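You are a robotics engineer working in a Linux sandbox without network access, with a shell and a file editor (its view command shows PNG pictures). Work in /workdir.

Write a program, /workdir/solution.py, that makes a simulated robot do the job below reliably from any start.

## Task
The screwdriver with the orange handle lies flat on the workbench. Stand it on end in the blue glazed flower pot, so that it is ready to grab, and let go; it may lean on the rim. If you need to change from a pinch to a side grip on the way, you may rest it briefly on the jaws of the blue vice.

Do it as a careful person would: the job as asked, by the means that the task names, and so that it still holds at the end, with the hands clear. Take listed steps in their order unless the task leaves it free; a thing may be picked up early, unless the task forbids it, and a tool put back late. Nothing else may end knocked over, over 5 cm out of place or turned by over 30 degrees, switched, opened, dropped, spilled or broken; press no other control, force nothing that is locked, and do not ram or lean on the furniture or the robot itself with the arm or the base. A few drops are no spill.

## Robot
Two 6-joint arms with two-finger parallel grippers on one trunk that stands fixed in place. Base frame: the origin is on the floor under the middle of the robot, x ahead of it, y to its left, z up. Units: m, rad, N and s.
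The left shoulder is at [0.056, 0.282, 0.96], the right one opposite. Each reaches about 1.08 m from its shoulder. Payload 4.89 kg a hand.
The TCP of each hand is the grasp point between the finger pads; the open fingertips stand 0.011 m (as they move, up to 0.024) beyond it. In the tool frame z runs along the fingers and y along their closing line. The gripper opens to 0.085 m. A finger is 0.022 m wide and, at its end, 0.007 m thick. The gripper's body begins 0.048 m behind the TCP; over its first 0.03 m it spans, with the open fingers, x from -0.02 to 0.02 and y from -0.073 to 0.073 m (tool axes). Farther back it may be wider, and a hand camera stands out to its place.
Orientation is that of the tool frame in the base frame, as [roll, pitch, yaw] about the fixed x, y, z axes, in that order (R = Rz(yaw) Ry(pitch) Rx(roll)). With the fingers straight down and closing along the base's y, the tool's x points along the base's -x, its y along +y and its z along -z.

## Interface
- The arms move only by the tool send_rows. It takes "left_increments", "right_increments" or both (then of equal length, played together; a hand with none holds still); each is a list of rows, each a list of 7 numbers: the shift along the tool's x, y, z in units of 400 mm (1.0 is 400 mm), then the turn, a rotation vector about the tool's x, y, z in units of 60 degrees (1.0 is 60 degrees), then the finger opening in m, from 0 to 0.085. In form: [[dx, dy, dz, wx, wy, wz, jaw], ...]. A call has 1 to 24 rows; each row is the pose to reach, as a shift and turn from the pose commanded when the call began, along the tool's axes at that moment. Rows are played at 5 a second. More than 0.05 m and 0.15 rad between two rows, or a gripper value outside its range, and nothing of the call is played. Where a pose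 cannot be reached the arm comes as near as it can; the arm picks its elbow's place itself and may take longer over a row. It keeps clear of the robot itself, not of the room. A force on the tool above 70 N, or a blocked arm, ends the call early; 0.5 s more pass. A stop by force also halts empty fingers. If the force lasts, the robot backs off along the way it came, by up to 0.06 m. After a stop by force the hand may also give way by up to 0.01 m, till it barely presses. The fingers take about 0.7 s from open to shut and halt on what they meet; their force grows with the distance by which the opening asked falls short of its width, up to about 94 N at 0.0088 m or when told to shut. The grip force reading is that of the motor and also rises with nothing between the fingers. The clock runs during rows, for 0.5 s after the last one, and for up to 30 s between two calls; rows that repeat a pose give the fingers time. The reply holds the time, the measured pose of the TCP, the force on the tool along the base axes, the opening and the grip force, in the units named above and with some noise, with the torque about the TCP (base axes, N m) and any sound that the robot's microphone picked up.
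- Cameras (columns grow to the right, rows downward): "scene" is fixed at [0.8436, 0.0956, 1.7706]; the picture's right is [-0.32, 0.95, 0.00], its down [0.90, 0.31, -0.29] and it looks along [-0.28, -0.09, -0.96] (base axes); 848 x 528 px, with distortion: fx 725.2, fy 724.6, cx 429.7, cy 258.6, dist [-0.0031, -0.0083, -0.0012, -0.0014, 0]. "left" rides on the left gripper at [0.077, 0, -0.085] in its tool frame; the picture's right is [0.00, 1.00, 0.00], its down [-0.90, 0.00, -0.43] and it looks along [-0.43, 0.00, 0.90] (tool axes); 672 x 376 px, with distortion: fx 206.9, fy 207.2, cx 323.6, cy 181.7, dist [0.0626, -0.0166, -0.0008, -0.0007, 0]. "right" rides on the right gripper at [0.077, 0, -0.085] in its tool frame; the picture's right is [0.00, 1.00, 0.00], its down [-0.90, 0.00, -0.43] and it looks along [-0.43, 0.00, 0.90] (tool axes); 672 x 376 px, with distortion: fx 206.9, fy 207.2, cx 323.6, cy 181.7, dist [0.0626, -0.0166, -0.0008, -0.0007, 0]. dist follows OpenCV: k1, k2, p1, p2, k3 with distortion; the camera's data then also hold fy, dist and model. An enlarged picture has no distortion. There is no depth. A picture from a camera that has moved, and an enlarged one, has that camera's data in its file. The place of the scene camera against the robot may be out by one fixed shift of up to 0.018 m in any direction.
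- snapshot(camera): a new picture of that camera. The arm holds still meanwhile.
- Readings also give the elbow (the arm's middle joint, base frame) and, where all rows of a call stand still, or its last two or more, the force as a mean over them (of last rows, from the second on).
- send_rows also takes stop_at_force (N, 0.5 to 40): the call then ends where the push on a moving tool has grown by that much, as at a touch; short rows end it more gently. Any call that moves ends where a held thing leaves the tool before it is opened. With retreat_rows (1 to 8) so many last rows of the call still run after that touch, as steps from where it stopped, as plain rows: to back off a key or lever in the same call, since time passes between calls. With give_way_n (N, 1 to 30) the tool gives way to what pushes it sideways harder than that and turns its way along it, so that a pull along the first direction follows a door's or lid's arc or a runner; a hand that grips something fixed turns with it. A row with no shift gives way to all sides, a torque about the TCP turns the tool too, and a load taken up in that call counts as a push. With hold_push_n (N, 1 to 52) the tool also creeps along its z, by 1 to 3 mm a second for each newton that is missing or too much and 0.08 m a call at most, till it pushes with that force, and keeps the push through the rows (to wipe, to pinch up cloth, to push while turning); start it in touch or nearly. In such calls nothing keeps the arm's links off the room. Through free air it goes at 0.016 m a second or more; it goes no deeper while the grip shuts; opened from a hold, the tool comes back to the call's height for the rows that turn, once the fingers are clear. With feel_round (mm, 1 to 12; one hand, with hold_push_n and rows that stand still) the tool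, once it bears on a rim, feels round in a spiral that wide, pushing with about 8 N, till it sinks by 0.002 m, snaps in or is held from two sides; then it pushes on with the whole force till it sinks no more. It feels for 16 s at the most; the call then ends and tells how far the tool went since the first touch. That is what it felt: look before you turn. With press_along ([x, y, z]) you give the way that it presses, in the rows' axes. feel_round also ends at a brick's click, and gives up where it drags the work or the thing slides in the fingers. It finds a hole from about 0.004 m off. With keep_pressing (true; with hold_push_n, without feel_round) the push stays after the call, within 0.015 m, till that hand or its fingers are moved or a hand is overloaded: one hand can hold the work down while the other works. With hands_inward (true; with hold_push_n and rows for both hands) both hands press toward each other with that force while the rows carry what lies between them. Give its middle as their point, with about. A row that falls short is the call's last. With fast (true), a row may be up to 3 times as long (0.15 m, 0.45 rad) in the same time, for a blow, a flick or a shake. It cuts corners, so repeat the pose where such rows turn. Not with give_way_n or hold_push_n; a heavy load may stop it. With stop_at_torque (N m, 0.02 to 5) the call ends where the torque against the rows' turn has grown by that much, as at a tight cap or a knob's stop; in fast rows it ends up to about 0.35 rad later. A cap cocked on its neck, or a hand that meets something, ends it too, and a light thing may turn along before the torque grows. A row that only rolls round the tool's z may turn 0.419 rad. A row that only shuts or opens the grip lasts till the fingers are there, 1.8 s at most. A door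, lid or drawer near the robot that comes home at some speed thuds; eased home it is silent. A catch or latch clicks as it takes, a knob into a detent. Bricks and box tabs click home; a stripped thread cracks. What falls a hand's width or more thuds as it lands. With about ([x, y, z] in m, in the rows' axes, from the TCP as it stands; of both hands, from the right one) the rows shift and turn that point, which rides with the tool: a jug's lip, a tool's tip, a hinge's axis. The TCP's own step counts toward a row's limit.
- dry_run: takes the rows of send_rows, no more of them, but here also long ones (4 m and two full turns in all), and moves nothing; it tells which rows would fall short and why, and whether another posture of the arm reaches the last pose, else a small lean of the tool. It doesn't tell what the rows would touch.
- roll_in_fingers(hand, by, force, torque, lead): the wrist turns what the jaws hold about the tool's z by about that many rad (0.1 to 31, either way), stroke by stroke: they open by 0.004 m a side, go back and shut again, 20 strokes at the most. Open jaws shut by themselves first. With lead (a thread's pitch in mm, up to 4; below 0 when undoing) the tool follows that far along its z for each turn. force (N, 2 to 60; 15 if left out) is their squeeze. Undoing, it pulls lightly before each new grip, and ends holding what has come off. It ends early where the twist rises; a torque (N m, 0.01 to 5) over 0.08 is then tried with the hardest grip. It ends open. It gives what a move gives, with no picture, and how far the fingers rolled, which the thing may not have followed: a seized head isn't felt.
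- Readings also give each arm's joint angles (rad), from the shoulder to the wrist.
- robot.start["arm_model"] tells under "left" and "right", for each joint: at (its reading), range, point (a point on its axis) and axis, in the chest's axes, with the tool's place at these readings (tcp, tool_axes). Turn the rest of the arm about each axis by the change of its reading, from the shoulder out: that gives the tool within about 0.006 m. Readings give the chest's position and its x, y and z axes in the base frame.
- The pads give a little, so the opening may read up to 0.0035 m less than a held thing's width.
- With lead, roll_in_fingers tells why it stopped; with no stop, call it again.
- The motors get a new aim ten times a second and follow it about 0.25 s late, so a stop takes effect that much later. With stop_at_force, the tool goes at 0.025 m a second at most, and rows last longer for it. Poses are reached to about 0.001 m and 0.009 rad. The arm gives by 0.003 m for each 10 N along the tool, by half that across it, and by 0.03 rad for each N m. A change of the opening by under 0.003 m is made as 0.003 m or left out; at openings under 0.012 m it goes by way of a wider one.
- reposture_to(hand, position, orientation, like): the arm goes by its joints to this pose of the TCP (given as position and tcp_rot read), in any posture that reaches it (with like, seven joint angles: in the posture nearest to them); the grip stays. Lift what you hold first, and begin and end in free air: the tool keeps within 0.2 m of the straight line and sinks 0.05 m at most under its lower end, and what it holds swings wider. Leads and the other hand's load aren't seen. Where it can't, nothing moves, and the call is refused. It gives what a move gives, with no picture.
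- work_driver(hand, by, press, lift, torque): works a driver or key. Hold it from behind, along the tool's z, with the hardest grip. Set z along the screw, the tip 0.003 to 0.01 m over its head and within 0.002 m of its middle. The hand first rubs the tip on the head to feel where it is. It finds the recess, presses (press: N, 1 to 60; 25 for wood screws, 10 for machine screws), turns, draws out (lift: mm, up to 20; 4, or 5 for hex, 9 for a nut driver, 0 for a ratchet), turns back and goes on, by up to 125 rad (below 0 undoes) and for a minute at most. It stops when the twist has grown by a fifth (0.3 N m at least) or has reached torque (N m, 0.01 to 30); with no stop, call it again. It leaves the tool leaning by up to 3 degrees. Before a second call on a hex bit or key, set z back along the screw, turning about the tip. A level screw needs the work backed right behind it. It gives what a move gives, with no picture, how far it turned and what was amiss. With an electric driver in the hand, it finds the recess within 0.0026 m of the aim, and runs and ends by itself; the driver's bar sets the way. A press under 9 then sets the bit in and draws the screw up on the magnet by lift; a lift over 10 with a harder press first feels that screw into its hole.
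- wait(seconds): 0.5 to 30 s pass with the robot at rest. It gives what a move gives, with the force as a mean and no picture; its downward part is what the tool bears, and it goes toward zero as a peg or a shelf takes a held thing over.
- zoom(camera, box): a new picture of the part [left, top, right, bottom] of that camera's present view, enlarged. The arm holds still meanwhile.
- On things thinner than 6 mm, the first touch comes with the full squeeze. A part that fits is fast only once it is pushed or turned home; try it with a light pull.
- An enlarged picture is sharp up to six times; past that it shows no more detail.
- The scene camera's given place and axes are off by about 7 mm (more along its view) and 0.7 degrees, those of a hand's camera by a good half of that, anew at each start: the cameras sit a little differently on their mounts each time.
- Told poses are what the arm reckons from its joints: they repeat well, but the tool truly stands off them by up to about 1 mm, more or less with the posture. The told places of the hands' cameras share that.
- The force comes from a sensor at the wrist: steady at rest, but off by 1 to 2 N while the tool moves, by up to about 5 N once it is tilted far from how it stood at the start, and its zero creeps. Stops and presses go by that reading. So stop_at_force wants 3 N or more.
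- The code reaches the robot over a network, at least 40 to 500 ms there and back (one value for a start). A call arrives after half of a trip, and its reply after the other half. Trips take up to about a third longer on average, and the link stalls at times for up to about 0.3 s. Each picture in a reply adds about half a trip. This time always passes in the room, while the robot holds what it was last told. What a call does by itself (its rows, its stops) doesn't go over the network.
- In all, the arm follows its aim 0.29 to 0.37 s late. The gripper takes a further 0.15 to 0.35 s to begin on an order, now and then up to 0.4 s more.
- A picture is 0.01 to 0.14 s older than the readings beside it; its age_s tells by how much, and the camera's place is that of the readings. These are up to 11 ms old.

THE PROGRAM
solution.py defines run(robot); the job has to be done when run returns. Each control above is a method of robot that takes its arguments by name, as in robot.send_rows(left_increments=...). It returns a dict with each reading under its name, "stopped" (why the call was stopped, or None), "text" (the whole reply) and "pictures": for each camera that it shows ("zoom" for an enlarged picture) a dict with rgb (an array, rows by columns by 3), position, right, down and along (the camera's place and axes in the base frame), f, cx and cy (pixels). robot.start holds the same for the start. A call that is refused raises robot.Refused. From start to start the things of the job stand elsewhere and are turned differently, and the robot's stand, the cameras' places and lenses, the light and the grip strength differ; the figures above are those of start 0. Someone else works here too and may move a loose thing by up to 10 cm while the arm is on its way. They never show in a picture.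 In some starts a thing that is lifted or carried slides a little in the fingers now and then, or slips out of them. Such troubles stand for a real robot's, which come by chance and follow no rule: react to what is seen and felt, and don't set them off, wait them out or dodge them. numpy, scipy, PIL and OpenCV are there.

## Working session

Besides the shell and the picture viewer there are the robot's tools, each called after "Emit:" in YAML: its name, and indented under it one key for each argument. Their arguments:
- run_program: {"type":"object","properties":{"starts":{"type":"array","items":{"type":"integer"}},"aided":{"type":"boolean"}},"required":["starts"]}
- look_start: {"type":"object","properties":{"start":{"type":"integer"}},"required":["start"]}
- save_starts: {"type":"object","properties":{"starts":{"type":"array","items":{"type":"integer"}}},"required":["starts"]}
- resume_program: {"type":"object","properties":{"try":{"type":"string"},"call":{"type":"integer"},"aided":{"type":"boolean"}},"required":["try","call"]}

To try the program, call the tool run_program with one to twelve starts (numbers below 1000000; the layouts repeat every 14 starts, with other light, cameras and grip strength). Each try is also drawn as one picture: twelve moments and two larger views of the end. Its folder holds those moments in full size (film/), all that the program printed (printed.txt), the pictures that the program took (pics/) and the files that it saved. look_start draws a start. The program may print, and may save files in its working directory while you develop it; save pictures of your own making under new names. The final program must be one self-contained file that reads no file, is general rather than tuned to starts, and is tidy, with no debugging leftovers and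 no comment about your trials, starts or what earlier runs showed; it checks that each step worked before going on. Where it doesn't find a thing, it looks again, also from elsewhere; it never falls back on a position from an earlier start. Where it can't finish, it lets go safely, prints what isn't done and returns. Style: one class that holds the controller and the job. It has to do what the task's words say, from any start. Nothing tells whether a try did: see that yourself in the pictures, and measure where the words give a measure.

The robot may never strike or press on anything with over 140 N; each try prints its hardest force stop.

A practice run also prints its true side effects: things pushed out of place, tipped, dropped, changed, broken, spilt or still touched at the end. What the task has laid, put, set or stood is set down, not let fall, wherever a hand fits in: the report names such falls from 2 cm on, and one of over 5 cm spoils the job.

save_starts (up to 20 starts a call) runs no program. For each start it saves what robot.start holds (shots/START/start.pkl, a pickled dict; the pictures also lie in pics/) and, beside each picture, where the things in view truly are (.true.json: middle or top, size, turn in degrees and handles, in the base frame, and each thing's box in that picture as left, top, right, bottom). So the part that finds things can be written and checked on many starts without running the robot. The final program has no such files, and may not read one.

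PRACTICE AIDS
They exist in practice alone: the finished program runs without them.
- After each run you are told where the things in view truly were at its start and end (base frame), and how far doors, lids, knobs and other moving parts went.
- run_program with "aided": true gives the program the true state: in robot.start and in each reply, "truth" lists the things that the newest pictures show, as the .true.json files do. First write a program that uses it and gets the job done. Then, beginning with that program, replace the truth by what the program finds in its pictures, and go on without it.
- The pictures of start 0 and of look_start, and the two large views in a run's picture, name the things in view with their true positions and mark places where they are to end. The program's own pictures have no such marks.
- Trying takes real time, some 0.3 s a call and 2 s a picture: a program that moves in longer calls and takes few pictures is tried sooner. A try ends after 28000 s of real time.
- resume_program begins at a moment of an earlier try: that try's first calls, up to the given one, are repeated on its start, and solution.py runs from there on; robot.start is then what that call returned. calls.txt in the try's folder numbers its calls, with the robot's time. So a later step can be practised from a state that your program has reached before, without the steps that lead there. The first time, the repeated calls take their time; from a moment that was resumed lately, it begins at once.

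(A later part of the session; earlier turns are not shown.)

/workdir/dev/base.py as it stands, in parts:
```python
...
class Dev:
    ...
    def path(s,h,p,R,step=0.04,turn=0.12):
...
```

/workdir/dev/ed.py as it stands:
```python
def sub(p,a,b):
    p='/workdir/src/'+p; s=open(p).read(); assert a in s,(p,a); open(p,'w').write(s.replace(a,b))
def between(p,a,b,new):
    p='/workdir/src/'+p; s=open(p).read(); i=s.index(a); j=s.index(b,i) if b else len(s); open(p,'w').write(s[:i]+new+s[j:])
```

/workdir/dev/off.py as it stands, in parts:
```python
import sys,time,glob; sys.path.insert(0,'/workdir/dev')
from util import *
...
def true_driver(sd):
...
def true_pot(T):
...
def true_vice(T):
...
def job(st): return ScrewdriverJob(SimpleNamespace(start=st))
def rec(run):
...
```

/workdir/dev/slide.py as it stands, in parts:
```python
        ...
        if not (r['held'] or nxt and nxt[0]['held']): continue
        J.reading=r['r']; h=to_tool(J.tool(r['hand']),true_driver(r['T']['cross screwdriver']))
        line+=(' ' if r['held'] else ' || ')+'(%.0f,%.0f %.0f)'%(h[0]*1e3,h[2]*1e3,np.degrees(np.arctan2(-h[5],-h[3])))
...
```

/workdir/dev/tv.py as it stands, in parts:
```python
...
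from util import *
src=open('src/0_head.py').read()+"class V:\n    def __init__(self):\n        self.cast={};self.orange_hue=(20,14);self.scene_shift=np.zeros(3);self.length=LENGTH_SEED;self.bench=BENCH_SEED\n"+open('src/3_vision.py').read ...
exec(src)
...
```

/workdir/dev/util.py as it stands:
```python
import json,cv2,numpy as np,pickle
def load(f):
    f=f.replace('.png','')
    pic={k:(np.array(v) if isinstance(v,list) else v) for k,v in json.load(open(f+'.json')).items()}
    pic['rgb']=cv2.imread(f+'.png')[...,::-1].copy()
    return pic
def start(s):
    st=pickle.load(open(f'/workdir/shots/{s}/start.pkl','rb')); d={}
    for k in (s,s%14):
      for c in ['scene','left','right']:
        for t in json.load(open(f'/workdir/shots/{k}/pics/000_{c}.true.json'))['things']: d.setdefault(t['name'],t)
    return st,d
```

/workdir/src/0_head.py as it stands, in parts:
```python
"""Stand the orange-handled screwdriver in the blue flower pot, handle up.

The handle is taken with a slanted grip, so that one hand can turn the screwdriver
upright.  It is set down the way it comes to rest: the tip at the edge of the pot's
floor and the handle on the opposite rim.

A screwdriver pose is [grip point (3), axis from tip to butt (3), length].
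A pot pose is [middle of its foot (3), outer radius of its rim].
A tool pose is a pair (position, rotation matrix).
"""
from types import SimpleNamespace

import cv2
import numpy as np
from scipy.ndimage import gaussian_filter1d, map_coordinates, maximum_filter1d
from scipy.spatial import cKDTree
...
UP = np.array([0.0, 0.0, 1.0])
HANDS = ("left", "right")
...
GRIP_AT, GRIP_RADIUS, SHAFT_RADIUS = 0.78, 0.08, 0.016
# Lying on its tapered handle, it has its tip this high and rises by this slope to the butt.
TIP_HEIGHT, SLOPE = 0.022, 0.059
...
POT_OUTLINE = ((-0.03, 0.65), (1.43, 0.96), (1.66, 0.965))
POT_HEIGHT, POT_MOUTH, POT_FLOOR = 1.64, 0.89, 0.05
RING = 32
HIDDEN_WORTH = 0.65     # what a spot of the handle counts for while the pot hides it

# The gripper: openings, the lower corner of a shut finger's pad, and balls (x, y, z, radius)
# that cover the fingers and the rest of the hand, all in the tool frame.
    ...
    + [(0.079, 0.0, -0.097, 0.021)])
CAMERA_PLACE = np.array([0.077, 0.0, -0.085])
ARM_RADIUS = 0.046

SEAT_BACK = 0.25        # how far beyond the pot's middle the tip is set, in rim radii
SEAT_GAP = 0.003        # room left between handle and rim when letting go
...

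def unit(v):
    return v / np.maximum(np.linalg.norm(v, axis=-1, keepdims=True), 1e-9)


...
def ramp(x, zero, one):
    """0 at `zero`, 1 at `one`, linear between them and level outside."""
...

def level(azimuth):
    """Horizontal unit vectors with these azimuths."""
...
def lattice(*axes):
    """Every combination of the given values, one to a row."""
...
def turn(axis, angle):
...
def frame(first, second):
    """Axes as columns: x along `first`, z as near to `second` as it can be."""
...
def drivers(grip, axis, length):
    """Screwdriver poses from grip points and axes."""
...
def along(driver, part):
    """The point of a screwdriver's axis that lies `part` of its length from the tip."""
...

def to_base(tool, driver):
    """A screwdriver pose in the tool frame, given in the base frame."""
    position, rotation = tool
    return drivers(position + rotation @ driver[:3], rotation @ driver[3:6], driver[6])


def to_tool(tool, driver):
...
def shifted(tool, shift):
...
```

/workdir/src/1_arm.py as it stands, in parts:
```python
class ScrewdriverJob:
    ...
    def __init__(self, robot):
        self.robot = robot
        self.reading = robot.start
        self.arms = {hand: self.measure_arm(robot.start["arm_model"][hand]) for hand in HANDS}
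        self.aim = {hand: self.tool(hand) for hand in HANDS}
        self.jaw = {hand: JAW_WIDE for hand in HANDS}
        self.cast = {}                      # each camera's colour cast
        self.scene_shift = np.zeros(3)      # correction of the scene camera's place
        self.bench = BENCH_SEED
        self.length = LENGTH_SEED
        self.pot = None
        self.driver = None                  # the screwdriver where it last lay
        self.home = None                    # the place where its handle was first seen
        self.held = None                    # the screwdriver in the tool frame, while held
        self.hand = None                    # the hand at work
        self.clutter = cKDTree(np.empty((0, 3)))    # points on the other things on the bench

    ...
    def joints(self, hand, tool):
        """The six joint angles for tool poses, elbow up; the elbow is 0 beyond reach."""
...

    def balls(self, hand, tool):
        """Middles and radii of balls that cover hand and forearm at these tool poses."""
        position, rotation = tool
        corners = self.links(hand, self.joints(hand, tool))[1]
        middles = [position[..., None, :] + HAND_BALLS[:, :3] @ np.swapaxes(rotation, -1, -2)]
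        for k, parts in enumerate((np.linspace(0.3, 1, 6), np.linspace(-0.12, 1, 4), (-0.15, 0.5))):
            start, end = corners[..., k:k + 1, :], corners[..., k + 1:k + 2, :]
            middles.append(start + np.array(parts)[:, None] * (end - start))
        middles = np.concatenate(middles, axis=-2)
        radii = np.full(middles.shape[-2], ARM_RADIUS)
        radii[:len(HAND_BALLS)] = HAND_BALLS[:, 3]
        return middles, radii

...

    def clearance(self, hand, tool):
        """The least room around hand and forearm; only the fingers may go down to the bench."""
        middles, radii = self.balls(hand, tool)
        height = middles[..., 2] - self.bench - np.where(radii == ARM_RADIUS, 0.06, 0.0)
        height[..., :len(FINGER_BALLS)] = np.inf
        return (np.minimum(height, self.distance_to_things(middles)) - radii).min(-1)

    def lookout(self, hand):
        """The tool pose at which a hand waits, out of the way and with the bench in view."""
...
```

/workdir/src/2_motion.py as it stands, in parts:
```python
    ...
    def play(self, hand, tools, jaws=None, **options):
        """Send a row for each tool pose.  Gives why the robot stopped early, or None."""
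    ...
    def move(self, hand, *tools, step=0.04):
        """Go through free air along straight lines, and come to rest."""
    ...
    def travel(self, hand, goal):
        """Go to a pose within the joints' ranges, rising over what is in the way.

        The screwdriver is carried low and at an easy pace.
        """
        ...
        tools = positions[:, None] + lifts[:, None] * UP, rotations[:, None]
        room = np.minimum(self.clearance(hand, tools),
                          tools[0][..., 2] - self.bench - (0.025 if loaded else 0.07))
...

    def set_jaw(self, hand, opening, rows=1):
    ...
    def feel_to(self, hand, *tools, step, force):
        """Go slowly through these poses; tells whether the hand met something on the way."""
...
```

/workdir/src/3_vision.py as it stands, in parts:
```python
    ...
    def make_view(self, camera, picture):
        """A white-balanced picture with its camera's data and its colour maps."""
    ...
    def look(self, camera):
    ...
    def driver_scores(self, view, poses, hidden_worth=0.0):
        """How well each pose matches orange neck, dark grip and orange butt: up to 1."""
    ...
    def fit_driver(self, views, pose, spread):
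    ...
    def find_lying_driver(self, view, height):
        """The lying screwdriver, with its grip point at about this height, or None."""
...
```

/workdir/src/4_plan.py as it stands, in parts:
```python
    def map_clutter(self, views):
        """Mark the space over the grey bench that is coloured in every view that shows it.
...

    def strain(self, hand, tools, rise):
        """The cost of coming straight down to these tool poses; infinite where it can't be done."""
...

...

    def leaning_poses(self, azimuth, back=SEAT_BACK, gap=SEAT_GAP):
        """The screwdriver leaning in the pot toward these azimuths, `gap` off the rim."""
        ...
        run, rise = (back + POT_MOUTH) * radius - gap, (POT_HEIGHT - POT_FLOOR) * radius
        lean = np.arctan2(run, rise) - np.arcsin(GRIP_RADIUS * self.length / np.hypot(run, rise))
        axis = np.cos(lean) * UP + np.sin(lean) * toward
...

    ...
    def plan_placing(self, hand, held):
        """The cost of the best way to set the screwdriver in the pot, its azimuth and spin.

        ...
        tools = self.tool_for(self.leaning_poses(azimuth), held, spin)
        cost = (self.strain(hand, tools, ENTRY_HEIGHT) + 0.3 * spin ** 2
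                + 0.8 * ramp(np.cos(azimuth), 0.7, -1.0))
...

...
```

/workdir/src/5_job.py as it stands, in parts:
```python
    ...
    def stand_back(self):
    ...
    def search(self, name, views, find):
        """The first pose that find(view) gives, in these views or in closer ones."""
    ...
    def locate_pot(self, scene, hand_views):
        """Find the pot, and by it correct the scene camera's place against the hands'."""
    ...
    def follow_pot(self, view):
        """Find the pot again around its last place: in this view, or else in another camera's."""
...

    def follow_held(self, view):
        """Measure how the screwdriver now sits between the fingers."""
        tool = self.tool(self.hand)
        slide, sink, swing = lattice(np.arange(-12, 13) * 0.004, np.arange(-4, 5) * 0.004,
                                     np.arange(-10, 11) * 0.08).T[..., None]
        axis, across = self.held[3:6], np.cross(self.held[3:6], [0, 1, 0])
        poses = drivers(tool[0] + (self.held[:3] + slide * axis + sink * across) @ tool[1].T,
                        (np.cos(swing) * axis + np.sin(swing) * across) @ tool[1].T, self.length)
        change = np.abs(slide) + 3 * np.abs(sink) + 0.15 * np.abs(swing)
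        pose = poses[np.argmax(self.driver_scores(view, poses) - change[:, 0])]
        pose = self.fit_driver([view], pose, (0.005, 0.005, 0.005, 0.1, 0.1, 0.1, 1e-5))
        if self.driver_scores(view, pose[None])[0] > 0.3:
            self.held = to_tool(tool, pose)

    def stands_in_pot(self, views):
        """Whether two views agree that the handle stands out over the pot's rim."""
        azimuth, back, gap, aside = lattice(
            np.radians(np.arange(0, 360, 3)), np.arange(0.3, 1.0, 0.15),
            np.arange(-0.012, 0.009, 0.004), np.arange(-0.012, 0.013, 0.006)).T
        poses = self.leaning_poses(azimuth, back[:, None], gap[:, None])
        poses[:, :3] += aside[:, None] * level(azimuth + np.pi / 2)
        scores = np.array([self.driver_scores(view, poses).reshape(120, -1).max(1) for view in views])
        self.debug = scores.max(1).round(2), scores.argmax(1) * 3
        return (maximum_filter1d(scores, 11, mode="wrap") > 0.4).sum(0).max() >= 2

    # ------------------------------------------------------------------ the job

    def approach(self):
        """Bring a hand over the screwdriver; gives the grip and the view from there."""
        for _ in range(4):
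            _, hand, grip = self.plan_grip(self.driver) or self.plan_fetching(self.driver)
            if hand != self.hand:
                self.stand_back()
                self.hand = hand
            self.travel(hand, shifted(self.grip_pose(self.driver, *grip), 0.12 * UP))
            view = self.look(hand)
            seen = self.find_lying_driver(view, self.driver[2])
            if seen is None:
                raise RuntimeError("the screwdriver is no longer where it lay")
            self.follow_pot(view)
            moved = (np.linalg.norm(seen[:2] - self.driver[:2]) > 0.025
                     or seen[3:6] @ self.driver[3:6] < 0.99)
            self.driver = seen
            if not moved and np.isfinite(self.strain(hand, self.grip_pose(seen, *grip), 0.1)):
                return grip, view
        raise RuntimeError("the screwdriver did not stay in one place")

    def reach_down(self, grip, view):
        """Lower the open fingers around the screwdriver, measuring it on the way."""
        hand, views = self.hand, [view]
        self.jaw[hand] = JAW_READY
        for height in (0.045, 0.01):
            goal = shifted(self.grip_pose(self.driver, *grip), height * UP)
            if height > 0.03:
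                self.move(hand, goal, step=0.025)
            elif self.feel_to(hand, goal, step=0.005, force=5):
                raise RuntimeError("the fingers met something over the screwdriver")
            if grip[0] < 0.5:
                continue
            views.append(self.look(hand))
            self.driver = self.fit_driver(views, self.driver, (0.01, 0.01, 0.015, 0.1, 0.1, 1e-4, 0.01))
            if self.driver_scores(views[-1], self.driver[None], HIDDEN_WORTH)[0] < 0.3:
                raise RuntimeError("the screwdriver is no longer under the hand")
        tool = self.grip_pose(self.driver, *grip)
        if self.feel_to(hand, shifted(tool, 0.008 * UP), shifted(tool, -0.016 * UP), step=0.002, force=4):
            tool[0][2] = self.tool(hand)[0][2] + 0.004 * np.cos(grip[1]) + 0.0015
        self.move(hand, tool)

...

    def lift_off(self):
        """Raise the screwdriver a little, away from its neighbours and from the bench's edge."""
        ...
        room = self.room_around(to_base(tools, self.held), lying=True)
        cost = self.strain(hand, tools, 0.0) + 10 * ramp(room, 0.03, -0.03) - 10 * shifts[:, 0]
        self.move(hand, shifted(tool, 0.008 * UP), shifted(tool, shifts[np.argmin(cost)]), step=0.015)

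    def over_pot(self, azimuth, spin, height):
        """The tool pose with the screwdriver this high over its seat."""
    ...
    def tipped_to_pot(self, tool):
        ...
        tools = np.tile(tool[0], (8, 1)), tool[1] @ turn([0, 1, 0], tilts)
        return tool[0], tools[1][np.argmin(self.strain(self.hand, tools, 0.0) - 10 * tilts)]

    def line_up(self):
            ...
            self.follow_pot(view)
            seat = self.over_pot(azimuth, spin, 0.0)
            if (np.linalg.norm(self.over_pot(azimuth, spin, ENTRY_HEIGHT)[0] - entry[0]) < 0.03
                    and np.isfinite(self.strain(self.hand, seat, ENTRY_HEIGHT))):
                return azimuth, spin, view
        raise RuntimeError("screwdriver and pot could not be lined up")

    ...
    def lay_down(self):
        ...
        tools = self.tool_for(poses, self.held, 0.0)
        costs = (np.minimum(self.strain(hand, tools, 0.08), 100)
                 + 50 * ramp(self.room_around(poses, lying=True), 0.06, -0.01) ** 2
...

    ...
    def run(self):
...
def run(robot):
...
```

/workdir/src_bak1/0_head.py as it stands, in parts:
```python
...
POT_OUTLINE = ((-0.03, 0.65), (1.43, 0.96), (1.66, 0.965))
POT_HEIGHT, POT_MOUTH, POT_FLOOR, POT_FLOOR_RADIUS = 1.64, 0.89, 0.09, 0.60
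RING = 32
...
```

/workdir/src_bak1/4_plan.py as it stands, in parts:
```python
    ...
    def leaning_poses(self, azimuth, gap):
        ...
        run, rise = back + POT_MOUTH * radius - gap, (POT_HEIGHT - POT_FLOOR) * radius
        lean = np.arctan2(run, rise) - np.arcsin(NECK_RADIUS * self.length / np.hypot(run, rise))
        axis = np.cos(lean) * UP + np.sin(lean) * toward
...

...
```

View /workdir/my/m.png

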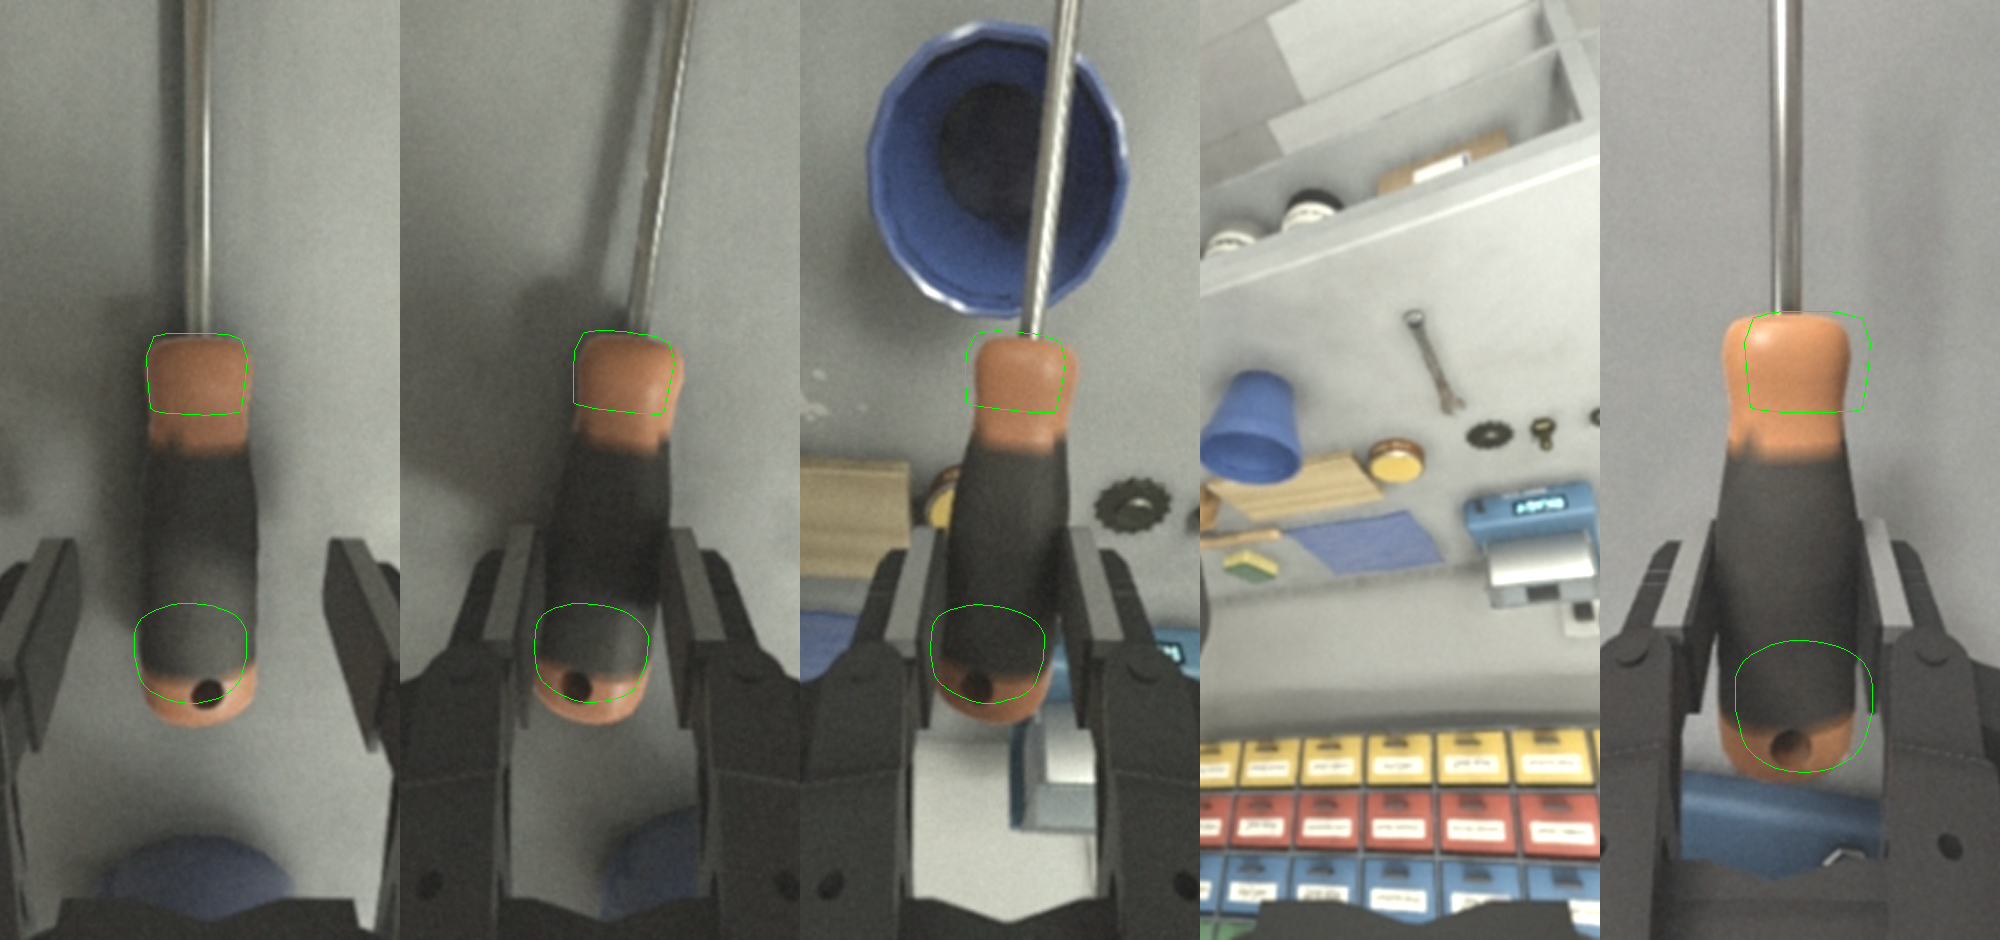

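```bash
cd /workdir && cp -r src src_bak2 && cat > /tmp/e.py <<'EOF'
import sys; sys.path.insert(0,'/workdir/dev')
from ed import *
between('0_head.py','"""Stand','import cv2','''"""Stand the orange-handled screwdriver in the blue flower pot, handle up.

The handle is taken with a slanted grip, so that one hand can turn the screwdriver
upright.  It is top-heavy, so it is set down close to the way it comes to rest: the tip
near the edge of the pot's floor and the handle by the opposite rim.  Where it lies too
awkwardly for that grip, it is first pinched, laid down in the open and taken again.

A screwdriver pose is [grip point (3), axis from tip to butt (3), length].
A pot pose is [middle of its foot (3), outer radius of its rim].
A tool pose is a pair (position, rotation matrix).
"""
from collections import namedtuple
from types import SimpleNamespace

''')
between('0_head.py','NECK = ','# Lying on','''NECK = ((0.602, 0.059), (0.561, 0.063), (0.537, 0.064), (0.513, 0.055), (0.508, 0.038))
BUTT = ((0.918, 0.079), (0.948, 0.08), (0.975, 0.074), (0.994, 0.05), (1.002, 0.019))
GRIP_AT, GRIP_RADIUS, NECK_RADIUS, SHAFT_RADIUS = 0.78, 0.08, 0.063, 0.016
''')
sub('0_head.py','1.64, 0.89, 0.05','1.64, 0.89, 0.09')
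between('0_head.py','# The gripper: openings','CAMERA_PLACE','''# The gripper, in the tool frame.  Balls (x, y, z, radius) cover the shut hand; FOLLOW tells
# how far each ball of a finger goes along when its pad moves out.
JAW_WIDE, JAW_CLEAR = 0.085, 0.066
PLAY, PAD_THICKNESS = 0.012, 0.007      # PLAY is the room at each side of a thing to grip
PAD_CORNER = np.array([-0.011, 0.0, 0.023])
FINGER_BALLS = np.array([(0.0, side * y, z, r) for side in (-1, 1) for y, z, r in (
    (0.0, 0.01, 0.01), (0.006, -0.012, 0.012), (0.018, -0.031, 0.014), (0.034, -0.052, 0.015),
    (0.052, -0.072, 0.015))])
FOLLOW = np.outer((-1, 1), (1.0, 1.0, 1.0, 0.5, 0.0)).ravel()
HAND_BALLS = np.array(
    [*FINGER_BALLS, (0.079, 0.0, -0.097, 0.021)]
    + [(0.0, 0.0, z, 0.042) for z in (-0.115, -0.155, -0.195, -0.235, -0.27)]
    + [(x, side * 0.02, z, 0.022) for side in (-1, 1) for x, z in ((0.0, -0.06), (-0.036, -0.1))])
''')
between('0_head.py','SEAT_BACK = ','\n\ndef unit','''# A grip: where it takes the screwdriver, in parts of its length from the tip; how far the
# fingers slant toward the tip; their turn about the upright; their lean to the side.
Grip = namedtuple("Grip", "part slant skew roll")

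SEAT_BACK = 0.43        # how far beyond the pot's middle the tip is set, in rim radii
SEAT_GAP = 0.002        # room left between handle and rim when letting go
ENTRY_HEIGHT = 0.118    # height over the seat from which the screwdriver is lowered
HOVER_HEIGHT = 0.12     # height over a grip from which the screwdriver is looked at
REGRIP_COST = 7.0
ROUNDS = 12
''')
sub('0_head.py','def to_base(','''def half_width(driver, grip):
    return driver[6] * np.where(grip.part < 0.5, SHAFT_RADIUS, GRIP_RADIUS)


def bite(driver, grip):
    """How far the pads can reach past the screwdriver's axis without scraping the bench."""
    lower_finger = (half_width(driver, grip) + PAD_THICKNESS) * np.abs(np.sin(grip.roll))
    return ((TIP_HEIGHT + SLOPE * grip.part) * driver[6] - lower_finger - 0.002) / np.cos(grip.roll)


def grip_pose(driver, grip, height=0.0):
    """The tool pose of a grip, or the one `height` back on the way down to it."""
    square = frame(-driver[3:6], -UP) @ turn([1, 0, 0], grip.roll) @ turn(UP, grip.skew)
    rotation = square @ turn([0, 1, 0], grip.slant)
    back, down = PAD_CORNER[0] * ramp(grip.slant, 0.75, 0.0), bite(driver, grip) - height
    corner = (along(driver, np.expand_dims(grip.part, -1))
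              + back[..., None] * square[..., 0] + down[..., None] * square[..., 2])
    return corner - rotation @ PAD_CORNER, rotation


def hold_of(driver, grip):
    """The screwdriver in the tool frame, once the fingers of this grip have squared it."""
    return to_tool(grip_pose(driver, grip._replace(skew=np.pi * round(grip.skew / np.pi))), driver)


def to_base(''')

sub('1_arm.py','''        self.hand = None ''','''        self.gripped = None                 # its axis there when taken: as it lay, as it looked
        self.tried = []                     # tool poses of grips that came to nothing
        self.hand = None ''')
sub('1_arm.py','def balls(self, hand, tool):','def balls(self, hand, tool, opening=JAW_CLEAR):')
sub('1_arm.py','''        for k, parts in enumerate(''','''        outward = np.multiply.outer(opening / 2, FOLLOW)[..., None] * rotation[..., None, :, 1]
        middles[0][..., :len(FOLLOW), :] += outward
        for k, parts in enumerate(''')
sub('1_arm.py','def clearance(self, hand, tool):','def clearance(self, middles, radii):')
sub('1_arm.py','''The least room around hand and forearm; only the fingers may go down to the bench."""
        middles, radii = self.balls(hand, tool)
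''','''The least room around an arm's balls; only the fingers may go down to the bench."""
''')
sub('2_motion.py','self.clearance(hand, tools)','self.clearance(*self.balls(hand, tools))')

between('4_plan.py','    def strain(','    def leaning_poses','''    def strain(self, hand, tools, entries=None, opening=JAW_CLEAR):
        """The cost of coming from the entries to these tool poses; infinite where it can't be done."""
        other = HANDS[hand == "left"]
        idle = cKDTree(self.balls(other, self.lookout(other))[0])
        low, high = self.arms[hand].limits.T
        cost = 0.0
        for tool, least_bend in ((tools, 0.3), (entries or tools, 0.16)):
            angles, balls = self.joints(hand, tool), self.balls(hand, tool, opening)
            spare = np.minimum(angles - low, high - angles).min(-1)
            bend, swing = angles[..., 2], np.sin(angles[..., 4])
            room = np.minimum(self.clearance(*balls),
                              idle.query(balls[0], distance_upper_bound=0.2)[0].min(-1) - 0.12)
            possible = (spare > 0.05) & (bend > least_bend) & (swing > 0.45) & (room > 0.004)
            cost += np.where(possible, 0.5 * ramp(spare, 0.25, 0.05) + ramp(bend, 0.7, 0.2) ** 2
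                             + ramp(swing, 0.8, 0.45) ** 2 + 4 * ramp(room, 0.04, 0.0) ** 2, np.inf)
        return cost

''')
sub('4_plan.py','np.arcsin(GRIP_RADIUS * self.length','np.arcsin(NECK_RADIUS * self.length')
between('4_plan.py','        cost = (self.strain(hand, tools, ENTRY_HEIGHT)',None,'''        cost = (self.strain(hand, tools, shifted(tools, ENTRY_HEIGHT * UP)) + 0.3 * spin ** 2
                + 0.8 * ramp(np.cos(azimuth), 0.7, -1.0))
        best = np.argmin(cost)
        return cost[best], azimuth[best], spin[best]

    def grip_cost(self, hand, driver, grip):
        """The cost of making these grips; those like one that came to nothing cost more."""
        position, rotation = tools = grip_pose(driver, grip)
        cost = self.strain(hand, tools, grip_pose(driver, grip, HOVER_HEIGHT),
                           2 * (half_width(driver, grip) + PLAY))
        for tried in self.tried:
            cost += 6 * ramp(np.linalg.norm(position - tried[0], axis=-1)
                             + 0.03 * np.linalg.norm(rotation - tried[1], axis=(-2, -1)), 0.06, 0.0)
        return (cost + 12 * np.abs(np.sin(grip.skew)) + 4 * np.abs(grip.roll)
                + 6 * np.abs(grip.part - GRIP_AT))

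    def plan_grip(self, driver):
        """The best (cost, hand, grip), counting what it takes to get from there to the pot."""
        slants = np.arange(3, 64, 10)
        rows = np.radians(np.vstack([lattice(slants, np.arange(-10, 11, 5), [-15, 0, 15]),
                                     lattice(slants, [0], [-30, 30]),
                                     lattice(slants, [180], np.arange(-30, 31, 15))]))
        rows = np.array([(part, *row) for part in (0.15, 0.3, 0.42, GRIP_AT, 0.87) for row in rows])
        rows = rows[bite(driver, Grip(*rows.T)) > 0.25 * half_width(driver, Grip(*rows.T))]
        options = sorted((cost, hand, Grip(*row)) for hand in HANDS
                         for cost, row in zip(self.grip_cost(hand, driver, Grip(*rows.T)), rows))
        best, onward = (np.inf, None, None), {}
        for cost, hand, grip in options:
            if cost >= best[0]:
                break
            kind = hand, grip.part, grip.slant, grip.skew > np.pi / 2
            if kind not in onward:
                onward[kind] = min(self.plan_placing(hand, hold_of(driver, grip))[0]
                                   + 3 * abs(grip.slant - np.pi / 4), REGRIP_COST + grip.slant)
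            if cost + onward[kind] < best[0]:
                best = cost + onward[kind], hand, grip
        return best

''')

between('5_job.py','    def follow_held(','    def stands_in_pot','''    def follow_held(self, view):
        """Measure how the screwdriver now sits between the fingers.

        The camera sees its swing only faintly, so that is taken against the first look.
        """
        position, rotation = tool = self.tool(self.hand)
        slide, sink, swing, skew = lattice(
            np.arange(-8, 9) * 0.005, np.arange(-3, 4) * 0.007, np.arange(-7, 8) * 0.12,
            [-0.1, 0.0, 0.1]).T[..., None]
        last = to_base(tool, self.held)
        axis, across = last[3:6], np.cross(last[3:6], rotation[:, 1])
        axes = unit(np.cos(swing) * axis + np.sin(swing) * across + skew * rotation[:, 1])
        poses = drivers(last[:3] + slide * axis + sink * across, axes, self.length)
        change = np.abs(slide) + 3 * np.abs(sink) + 0.15 * (np.abs(swing) + np.abs(skew))
        pose = poses[np.argmax(self.driver_scores(view, poses) - change[:, 0])]
        for _ in range(3):
            pose = self.fit_driver([view], pose, (0.008, 0.008, 0.008, 0.15, 0.15, 0.15, 1e-5))
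        if self.driver_scores(view, pose[None])[0] < 0.3:
            return
        looks = pose[3:6] @ rotation
        lay, looked = self.gripped = self.gripped or (self.held[3:6], looks)
        swung = looks - looked
        pose[3:6] = rotation @ unit(lay + swung * ramp(np.linalg.norm(swung), 0.03, 0.15))
        self.held = to_tool(tool, self.fit_driver([view], pose, 3 * (0.005,) + 4 * (1e-5,)))

''')
sub('5_job.py','''        position, rotation = tool = self.tool(self.hand)
        slide''','''        _, rotation = tool = self.tool(self.hand)
        slide''')
between('5_job.py','    def approach(','    def lift_off','''    def approach(self):
        """Bring a hand over the screwdriver; gives the grip and the view from there."""
        for _ in range(4):
            _, hand, grip = self.plan_grip(self.driver)
            if hand is None:
                raise RuntimeError("no hand can get at the screwdriver")
            if hand != self.hand:
                self.stand_back()
                self.hand = hand
            self.jaw[hand] = JAW_CLEAR
            self.travel(hand, grip_pose(self.driver, grip, HOVER_HEIGHT))
            view = self.look(hand)
            seen = self.find_lying_driver(view, self.driver[2])
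            if seen is None:
                raise RuntimeError("the screwdriver is no longer where it lay")
            self.follow_pot(view)
            change, self.driver = seen - self.driver, seen
            if np.linalg.norm(change[:2]) < 0.025 and np.linalg.norm(change[3:6]) < 0.14:
                self.clutter = cKDTree(self.clutter.data + change[:3])
                if np.isfinite(self.grip_cost(hand, seen, grip)):
                    return grip, view
        raise RuntimeError("the screwdriver did not stay in one place")

    def reach_down(self, grip, view, dip):
        """Lower the open fingers around the screwdriver, measuring it on the way.

        The lower finger hangs `dip` deeper now than when shut.  Gives the height reached.
        """
        hand, views, on_handle = self.hand, [view], grip.part > 0.5
        self.set_jaw(hand, 2 * (half_width(self.driver, grip) + PLAY))
        for height in (0.045, 0.01 + dip):
            if self.feel_to(hand, grip_pose(self.driver, grip, height), step=0.005, force=5):
                raise RuntimeError("the hand met something over the screwdriver")
            views.append(self.look(hand))
            seen = self.fit_driver(views, self.driver, (0.01, 0.01, 0.015, 0.1, 0.1, 1e-4, 0.01))
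            score = self.driver_scores(views[-1], seen[None], HIDDEN_WORTH)[0]
            if score > (0.3 if on_handle else 0.6):
                self.driver = seen
            elif on_handle:
                raise RuntimeError("the screwdriver is no longer under the hand")
        level_with, beyond = grip_pose(self.driver, grip), grip_pose(self.driver, grip, dip - 0.016)
        height = dip
        if self.feel_to(hand, grip_pose(self.driver, grip, dip + 0.008), beyond, step=0.002, force=4):
            height = (self.tool(hand)[0] - level_with[0]) @ unit(level_with[0] - beyond[0])
            height += 0.0015 + 0.004 * on_handle * np.cos(grip.slant)   # shutting, the pads advance
        self.move(hand, grip_pose(self.driver, grip, height))
        return height

    def pick_up(self, views):
        height = self.bench + (TIP_HEIGHT + SLOPE * GRIP_AT) * self.length
        self.driver = self.search("screwdriver", views, lambda v: self.find_lying_driver(v, height))
        self.home = self.driver[:3] if self.home is None else self.home
        self.map_clutter(views)
        grip, view = self.approach()
        self.tried.append(grip_pose(self.driver, grip))
        hand, dip = self.hand, PLAY * abs(np.tan(grip.roll))
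        height = self.reach_down(grip, view, dip)
        width, shut = 2 * half_width(self.driver, grip), np.linspace(0, 1, 7)[1:]
        self.play(hand, [grip_pose(self.driver, grip, height - dip * part) for part in shut],
                  width + 2 * PLAY * (1 - shut))
        self.set_jaw(hand, 0.0, rows=2)
        if not max(width - 0.008, 0.001) < self.reading[f"{hand}_grip_width"] < width + 0.008:
            raise RuntimeError("the fingers did not shut on the screwdriver")
        self.length, self.held, self.gripped = self.driver[6], hold_of(self.driver, grip), None
        self.tried.clear()
        self.follow_held(self.look(hand))
        self.lift_off()
        self.follow_held(self.look(hand))

''')
sub('5_job.py','self.strain(hand, tools, 0.0)','self.strain(hand, tools)')
sub('5_job.py','self.strain(self.hand, tools, 0.0)','self.strain(self.hand, tools)')
sub('5_job.py','self.strain(hand, tools, 0.08)','self.strain(hand, tools, shifted(tools, 0.08 * UP))')
between('5_job.py','            seat = self.over_pot(azimuth, spin, 0.0)','                return azimuth, spin, view','''            seat, above = (self.over_pot(azimuth, spin, height) for height in (0.0, ENTRY_HEIGHT))
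            if (np.linalg.norm(above[0] - entry[0]) < 0.03
                    and np.isfinite(self.strain(self.hand, seat, above))):
''')
sub('5_job.py','''        cost = self.strain(hand, tools) + 10 * ramp(room, 0.03, -0.03) - 10 * shifts[:, 0]
''','''        cost = (self.strain(hand, tools, opening=self.reading[f"{hand}_grip_width"])
                + 10 * ramp(room, 0.03, -0.03) - 10 * shifts[:, 0])
''')
EOF
python3 /tmp/e.py && cd dev && cat > th2.py <<'EOF'
from off import *
from multiprocessing import Pool
mm=lambda v:np.round(np.asarray(v)*1000).astype(int)
f=lambda h:np.degrees(np.arctan2(-h[5],-h[3]))
def go(run):
    D=rec(run); J=job(D['start']); line=''; d=None
    for r in D['rec'][:3]: J.make_view(r['cam'],r['pic'])
    for i,r in enumerate(D['rec'][:32]):
        if r['cam']!=r['hand'] or r['where'][0] in('survey','search'): continue
        v=J.make_view(r['cam'],r['pic']); t=true_driver(r['T']['cross screwdriver']); J.reading=r['r']; J.hand=r['hand']; tl=J.tool(J.hand); J.pot=true_pot(r['T'])
        if 'approach' in r['where']: d=J.find_lying_driver(v,t[2]+.003); views=[v]
        elif 'pick_up' in r['where'] and not r['held'] and d is not None:
            views.append(v); d=J.fit_driver(views,d,(0.01, 0.01, 0.015, 0.1, 0.1, 1e-4, 0.01)); J.length=d[6]
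            if len(views)==3:
                a,b=to_tool(tl,d),to_tool(tl,t); line+='\n%s grip %s dL %s |'%(run,mm((a-b)[:3]),mm(d[6]-t[6])); J.held=to_tool(shifted(tl,-.011*UP),d); J.held[4]=0; J.held[3:6]=unit(J.held[3:6]); J.gripped=None
        elif r['held']:
            t0=time.process_time(); J.follow_held(v); b=to_tool(tl,t)
            line+=' %.0f%s'%(f(J.held)-f(b),str(mm(along(J.held,0)-along(b,0)).tolist()).replace(' ',''))
    return line[1:]
cv2.setNumThreads(1)
for l in Pool(4).map(go,sys.argv[1:]): print(l)
EOF
nproc; time python3 th2.py $(cd ../runs; ls -d 011_* 012_*) | cut -c1-190
```

```text
2
011_start0 grip [ 2  1 -5] dL 0 | -0[2,4,-3] -0[2,4,-3] -0[3,4,-3] -1[4,2,-5] -1[4,3,-5] -1[4,2,-6]
011_start1 grip [ 2 -2  3] dL -2 | 0[0,-7,2] -1[1,-2,1] -0[0,-2,2] -1[1,-1,0] 0[-1,-2,3] 0[-1,-3,3]
011_start11 grip [ 2 -2 -2] dL -2 | 1[-2,-3,-1] 4[-7,-13,9] 1[-1,-3,-1] 1[-1,-2,-1] 1[-1,-3,-2] 1[-1,-2,-2]
011_start12 grip [ 1 -4 -4] dL 1 | -1[1,-5,-6] -1[1,-3,-6] -0[1,-3,-5] 1[0,-3,-2] -0[1,-4,-3] 2[-3,-16,4] 0[1,-5,-3] -0[1,-4,-4] -2[3,-4,-9] -3[5,-4,-11]
011_start2 grip [ 7  0 -9] dL -8 | 0[1,3,-12] 0[-1,4,-12] 0[-1,3,-11] 0[-2,2,-10] 1[-2,3,-10] 0[-2,2,-10]
011_start3 grip [-4  0  5] dL -1 |
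011_start3 grip [-2  0  6] dL -4 | 1[-6,-1,4] 1[-7,-4,5] 1[-7,1,5] 1[-8,-6,5] 0[-6,-1,3] 1[-7,-5,4]
011_start4 grip [ 5 -2  2] dL -1 | -1[7,-2,-1] -4[12,-2,-4] -2[9,-2,-2] -2[9,-1,-1] 6[-4,-2,11] 5[-3,-1,10]
011_start5 grip [ 2 -3 -4] dL -2 | -1[2,-10,-6] -0[1,-9,-5] -1[2,-9,-6] -1[2,-9,-6] -1[2,-10,-6] -1[2,-10,-6]
011_start6 grip [ 3 -1 -5] dL 0 | -1[4,20,-5]
011_start6 grip [ 2 -3  1] dL 1 | -1[3,-11,0] -0[2,-9,1] -1[3,-9,-3] -3[4,-8,-7] -2[4,-7,-7]
011_start7 grip [ 4 -5 -4] dL -1 | 0[3,-16,-3] 1[0,-8,0] -1[6,-9,-6] 2[-2,1,2] -0[4,-15,-4] 2[-2,-5,2]
011_start8 grip [ 4  0 -9] dL 1 | -0[5,3,-9]
011_start9 grip [ 5 -3 -3] dL 0 | -0[5,-26,-1] -1[7,-23,-3] 5[-6,-16,10] -1[6,-24,-3] -1[7,-24,-3] -1[7,-23,-3]
012_start10 grip [-2  1 -2] dL 0 | 0[-2,0,-2] -0[-1,0,-3] -0[-2,0,-2] -0[-1,0,-2] -1[-1,-1,-3] -1[-1,-1,-3]

012_start14 grip [ 8  2 -7] dL -3 | -1[6,7,-9] -1[7,7,-9] 0[6,5,-7] -0[5,5,-8] -0[6,5,-8] -0[6,5,-8]
012_start15 grip [-1 -2  2] dL 0 | 0[-1,-11,3] -0[1,-10,2] -1[1,-10,2] -0[0,-9,3] -0[1,-10,2] -1[1,-9,1]
012_start16 grip [ 3 -4 -1] dL 0 | -0[4,-10,0]
012_start16 grip [ 3 -4 -1] dL -1 | -1[4,-14,-3] -0[3,-9,-2] -1[4,-10,-3] -0[3,-7,-1] -0[4,-8,-2] 5[-7,-18,11]
012_start17 grip [-1  2 -6] dL 2 |
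012_start17 grip [ 0  2 -7] dL 2 | -2[4,-10,-11] -3[4,-8,-14] -2[3,-6,-12] -3[3,-8,-13] -3[4,-8,-12] -3[4,-8,-13]
012_start18 grip [ 6  2 -7] dL -2 | -2[6,9,-9] -1[6,10,-9] -1[4,10,-7] -1[5,10,-9] -1[5,10,-9] -1[5,10,-8]
012_start19 grip [ 5 -3 -7] dL -3 | 0[3,-6,-8] -1[3,-5,-8] -1[4,-5,-9] -1[4,-5,-10] -0[3,-5,-8] -1[4,-4,-9]
012_start20 grip [-3  3  3] dL -2 | -1[-4,9,1] 166[217,0,68] 181[224,0,50] 181[224,0,51]
012_start21 grip [-5  2 -4] dL -2 |
012_start21 grip [-5  2 -3] dL -1 | 0[-6,7,-3]
012_start21 grip [-3  0 -3] dL 0 | -1[-3,-18,-2] -1[-2,-13,-4] -1[-2,-12,-3] -1[-4,-14,-3] -1[-2,-10,-5] -1[-1,-9,-5]
012_start22 grip [ 4 -3 -2] dL 2 | 0[4,-9,1] -0[6,-8,1] -0[5,-9,1] -1[6,-8,0] -0[5,-8,0] -0[6,-8,0]

real	0m17.964s
user	0m34.434s
sys	0m0.966s
```

```bash
cd /workdir && cat > /tmp/e.py <<'EOF'
import sys; sys.path.insert(0,'/workdir/dev')
from ed import *
between('5_job.py','        swung = looks - looked','        self.held = to_tool(tool, self.fit','''        axis = lay + (looks - looked) * ramp(abs(np.cross(looks, looked)[1]), 0.03, 0.15)
        pose[3:6] = rotation @ unit(np.array([axis[0], looks[1], axis[2]]))
''')
EOF
python3 /tmp/e.py && cd dev && time python3 th2.py $(cd ../runs; ls -d 011_* 012_*) | cut -c1-150
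cat > mc.py <<'EOF'
from off import *
from multiprocessing import Pool
import collections
def go(run):
    D=rec(run); J=job(D['start']); views=[J.make_view(r['cam'],r['pic']) for r in D['rec'][:3]]; T=D['rec'][-1]['T']
    J.pot=J.locate_pot(views[0],views[1:]); J.bench=J.pot[2]; d0=J.driver=J.find_lying_driver(views[0],J.bench+.0133); J.map_clutter(views); C=J.clutter.data.copy()
    rng=np.random.default_rng(int(run.split('start')[1])); out=[]; V=cKDTree(true_vice(T)[true_vice(T)[:,2]<J.bench+.035][:,:2]+(J.pot-true_pot(T))[:2]); low=cKDTree(C[(C[:,2]<J.bench+.03)&(V.query(C[:,:2])[0]>.06),:2])
    edge=T['bench vice jaw']['centre'][0]-.01
    while len(out)<N:
        a=rng.uniform(0,6.3); s=rng.uniform(.05,.1)*level(np.array(a))*(len(out)>0); ax=turn(UP,rng.normal()*ROT*(len(out)>0))@d0[3:6]
        d=drivers(along(d0,.5)+s+.28*d0[6]*ax,ax,d0[6]); P=along(d,np.linspace(0,1,11)[:,None]); rad=np.where(np.linspace(0,1,11)>.45,.016,.003)
        if out and ((np.linalg.norm(P[:,:2]-J.pot[:2],axis=1)-.04-rad).min()<0 or (V.query(P[:,:2])[0]-rad).min()<.008 or (low.query(P[:,:2])[0]-rad).min()<.002 or along(d,.75)[0]<edge): continue
        J.clutter=cKDTree(C[cKDTree(P[:,:2]).query(C[:,:2])[0]>.03]); t=time.process_time(); c,h,g=J.plan_grip(d); t=time.process_time()-t
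        out.append((run,along(d,.5)[:2].round(3),round(np.degrees(np.arctan2(-ax[1],-ax[0]))),round(c,1),h,g and (float(g.part),*np.degrees(g[1:]).round().astype(int).tolist()),round(t,1)))
    return out
N=int(sys.argv[1]); ROT=float(sys.argv[2]); cv2.setNumThreads(1)
A=sum(Pool(2).map(go,sys.argv[3:]),[])
for a in A:
    if a[3]>7: print(*a)
print(len(A),'fail',sum(a[4] is None for a in A),'regrip',sum(a[3]>7 for a in A),'roll',collections.Counter(a[5][3] for a in A if a[4]),'slant',collections.Counter(a[5][1] for a in A if a[4]),collections.Counter(a[5][0] for a in A if a[4]),'t',np.percentile([a[6] for a in A],[50,100]))
EOF
export OMP_NUM_THREADS=1 OPENBLAS_NUM_THREADS=1; time python3 mc.py 20 0.06 $(cd ../runs; ls -d 012_* 011_start11 011_start12)
```

```text
011_start0 grip [ 2  1 -5] dL 0 | -0[2,2,-3] -0[2,2,-3] -0[3,2,-3] -1[4,1,-5] -1[4,2,-5] -1[4,1,-6]
011_start1 grip [ 2 -2  3] dL -2 | 0[1,0,1] -1[1,5,0] -0[1,6,1] -1[1,6,0] 0[-1,5,3] 0[-1,4,3]
011_start11 grip [ 2 -2 -2] dL -2 | 1[-2,-1,-1] 4[-7,-11,9] 1[-1,-1,-1] 1[-1,-1,-1] 1[-1,-1,-2] 1[-1,0,-2]
011_start12 grip [ 1 -4 -4] dL 1 | -1[1,-5,-6] -1[1,-2,-6] -0[1,-2,-5] 1[0,-2,-1] -0[1,-3,-3] 2[-3,-16,4] 0[1,-4,-3] -0[1,-4,-4] -2[3,-3,-9] -3[5,-3,-
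011_start2 grip [ 7  0 -9] dL -8 | 0[1,2,-12] 0[-1,3,-12] 0[-1,2,-11] 0[-2,2,-10] 1[-2,2,-10] 0[-2,2,-10]
011_start3 grip [-4  0  5] dL -1 |
011_start3 grip [-2  0  6] dL -4 | 1[-6,0,4] 1[-7,-4,5] 1[-7,1,5] 1[-8,-5,5] 0[-6,0,3] 1[-7,-4,4]
011_start4 grip [ 5 -2  2] dL -1 | -1[7,-2,-1] -4[12,-3,-4] -2[9,-2,-2] -2[9,-2,-1] 6[-4,-2,11] 5[-3,0,10]
011_start5 grip [ 2 -3 -4] dL -2 | -1[2,-6,-6] -0[1,-5,-5] -1[2,-5,-7] -1[2,-5,-6] -1[2,-5,-6] -1[2,-6,-6]
011_start6 grip [ 3 -1 -5] dL 0 | -1[3,-5,-6]
011_start6 grip [ 2 -3  1] dL 1 | -1[3,-6,-2] -0[3,-5,0] -1[3,-6,-4] -3[4,-4,-8] -2[4,-3,-6]
011_start7 grip [ 4 -5 -4] dL -1 | 0[4,-3,-4] 1[0,5,-1] -1[6,-2,-6] 2[-2,8,2] -0[4,-3,-5] 2[-1,8,2]
011_start8 grip [ 4  0 -9] dL 1 | -0[5,2,-9]
011_start9 grip [ 5 -3 -3] dL 0 | -0[5,-3,-3] -1[7,-1,-5] 5[-6,5,8] -1[6,-3,-4] -1[6,-4,-4] -1[6,-3,-3]
012_start10 grip [-2  1 -2] dL 0 | 0[-2,0,-2] -0[-1,0,-3] -0[-2,0,-2] -0[-1,0,-2] -1[-1,0,-3] -1[-1,0,-3]

012_start14 grip [ 8  2 -7] dL -3 | -1[6,3,-9] -1[7,2,-9] 0[6,2,-8] -0[5,1,-8] -0[6,2,-8] -0[6,2,-8]
012_start15 grip [-1 -2  2] dL 0 | 0[0,-2,2] -0[1,-1,2] -1[1,0,1] -0[1,0,2] -0[1,-1,1] -1[2,-1,1]
012_start16 grip [ 3 -4 -1] dL 0 | -0[4,-3,0]
012_start16 grip [ 3 -4 -1] dL -1 | -1[4,-8,-3] -0[3,-2,-2] -1[4,-4,-3] -0[3,-2,-2] -0[4,-3,-2] 5[-7,-13,11]
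012_start17 grip [-1  2 -6] dL 2 |
012_start17 grip [ 0  2 -7] dL 2 | -2[3,3,-12] -3[3,3,-14] -2[2,5,-13] -3[3,3,-14] -3[3,3,-13] -3[3,3,-14]
012_start18 grip [ 6  2 -7] dL -2 | -2[7,2,-10] -1[6,5,-9] -1[5,5,-7] -1[5,6,-9] -1[6,6,-9] -1[5,6,-8]
012_start19 grip [ 5 -3 -7] dL -3 | 0[2,-2,-8] -1[3,-2,-8] -1[4,-2,-9] -1[4,-2,-10] -0[3,-2,-8] -1[4,-1,-9]
012_start20 grip [-3  3  3] dL -2 | -1[-4,5,3] 166[216,-4,70] 181[224,-5,52] 181[224,-4,52]
012_start21 grip [-5  2 -4] dL -2 |
012_start21 grip [-5  2 -3] dL -1 | 0[-6,2,-3]
012_start21 grip [-3  0 -3] dL 0 | -1[-3,-3,-3] -0[-3,-4,-3] -0[-3,-2,-3] -0[-3,-4,-3] -1[-2,-2,-5] -1[-2,-1,-4]
012_start22 grip [ 4 -3 -2] dL 2 | 0[5,-1,0] -0[7,-1,0] -0[6,-1,0] -1[7,-1,0] -0[6,-1,0] -0[6,-1,0]

012_start10 [ 0.894 -0.098] -67 7.1 right (0.78, 3, -5, 15) 0.1
012_start10 [ 0.85  -0.053] -72 10.5 right (0.42, 33, 180, 0) 0.1
012_start10 [ 0.875 -0.054] -66 10.6 right (0.42, 23, 180, 15) 0.1
012_start10 [ 0.873 -0.087] -69 10.4 right (0.78, 33, 180, 15) 0.1
012_start13 [ 0.985 -0.126] 6 8.2 right (0.87, 43, -10, -15) 0.1
012_start13 [ 1.001 -0.146] 1 15.3 right (0.42, 33, 5, 15) 0.1
012_start13 [ 1.005 -0.134] 6 16.1 right (0.42, 33, 5, 15) 0.1
012_start13 [ 1.01  -0.117] 3 inf None None 0.1
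012_start13 [ 1.013 -0.129] 5 inf None None 0.1
012_start18 [ 0.882 -0.136] -14 10.4 right (0.42, 3, 0, 15) 0.1
012_start20 [ 0.978 -0.056] 90 11.8 right (0.42, 3, 0, -30) 0.1
012_start22 [0.843 0.204] -23 7.2 left (0.78, 3, 5, 15) 0.1
280 fail 2 regrip 12 roll Counter({0: 188, -15: 51, 15: 38, -30: 1}) slant Counter({43: 176, 33: 32, 13: 26, 3: 21, 23: 19, 53: 4}) Counter({0.78: 250, 0.87: 22, 0.42: 6}) t [0.1 0.2]
real	0m18.053s
user	0m34.719s
sys	0m0.915s

real	0m21.170s
user	0m40.537s
sys	0m0.241s
```

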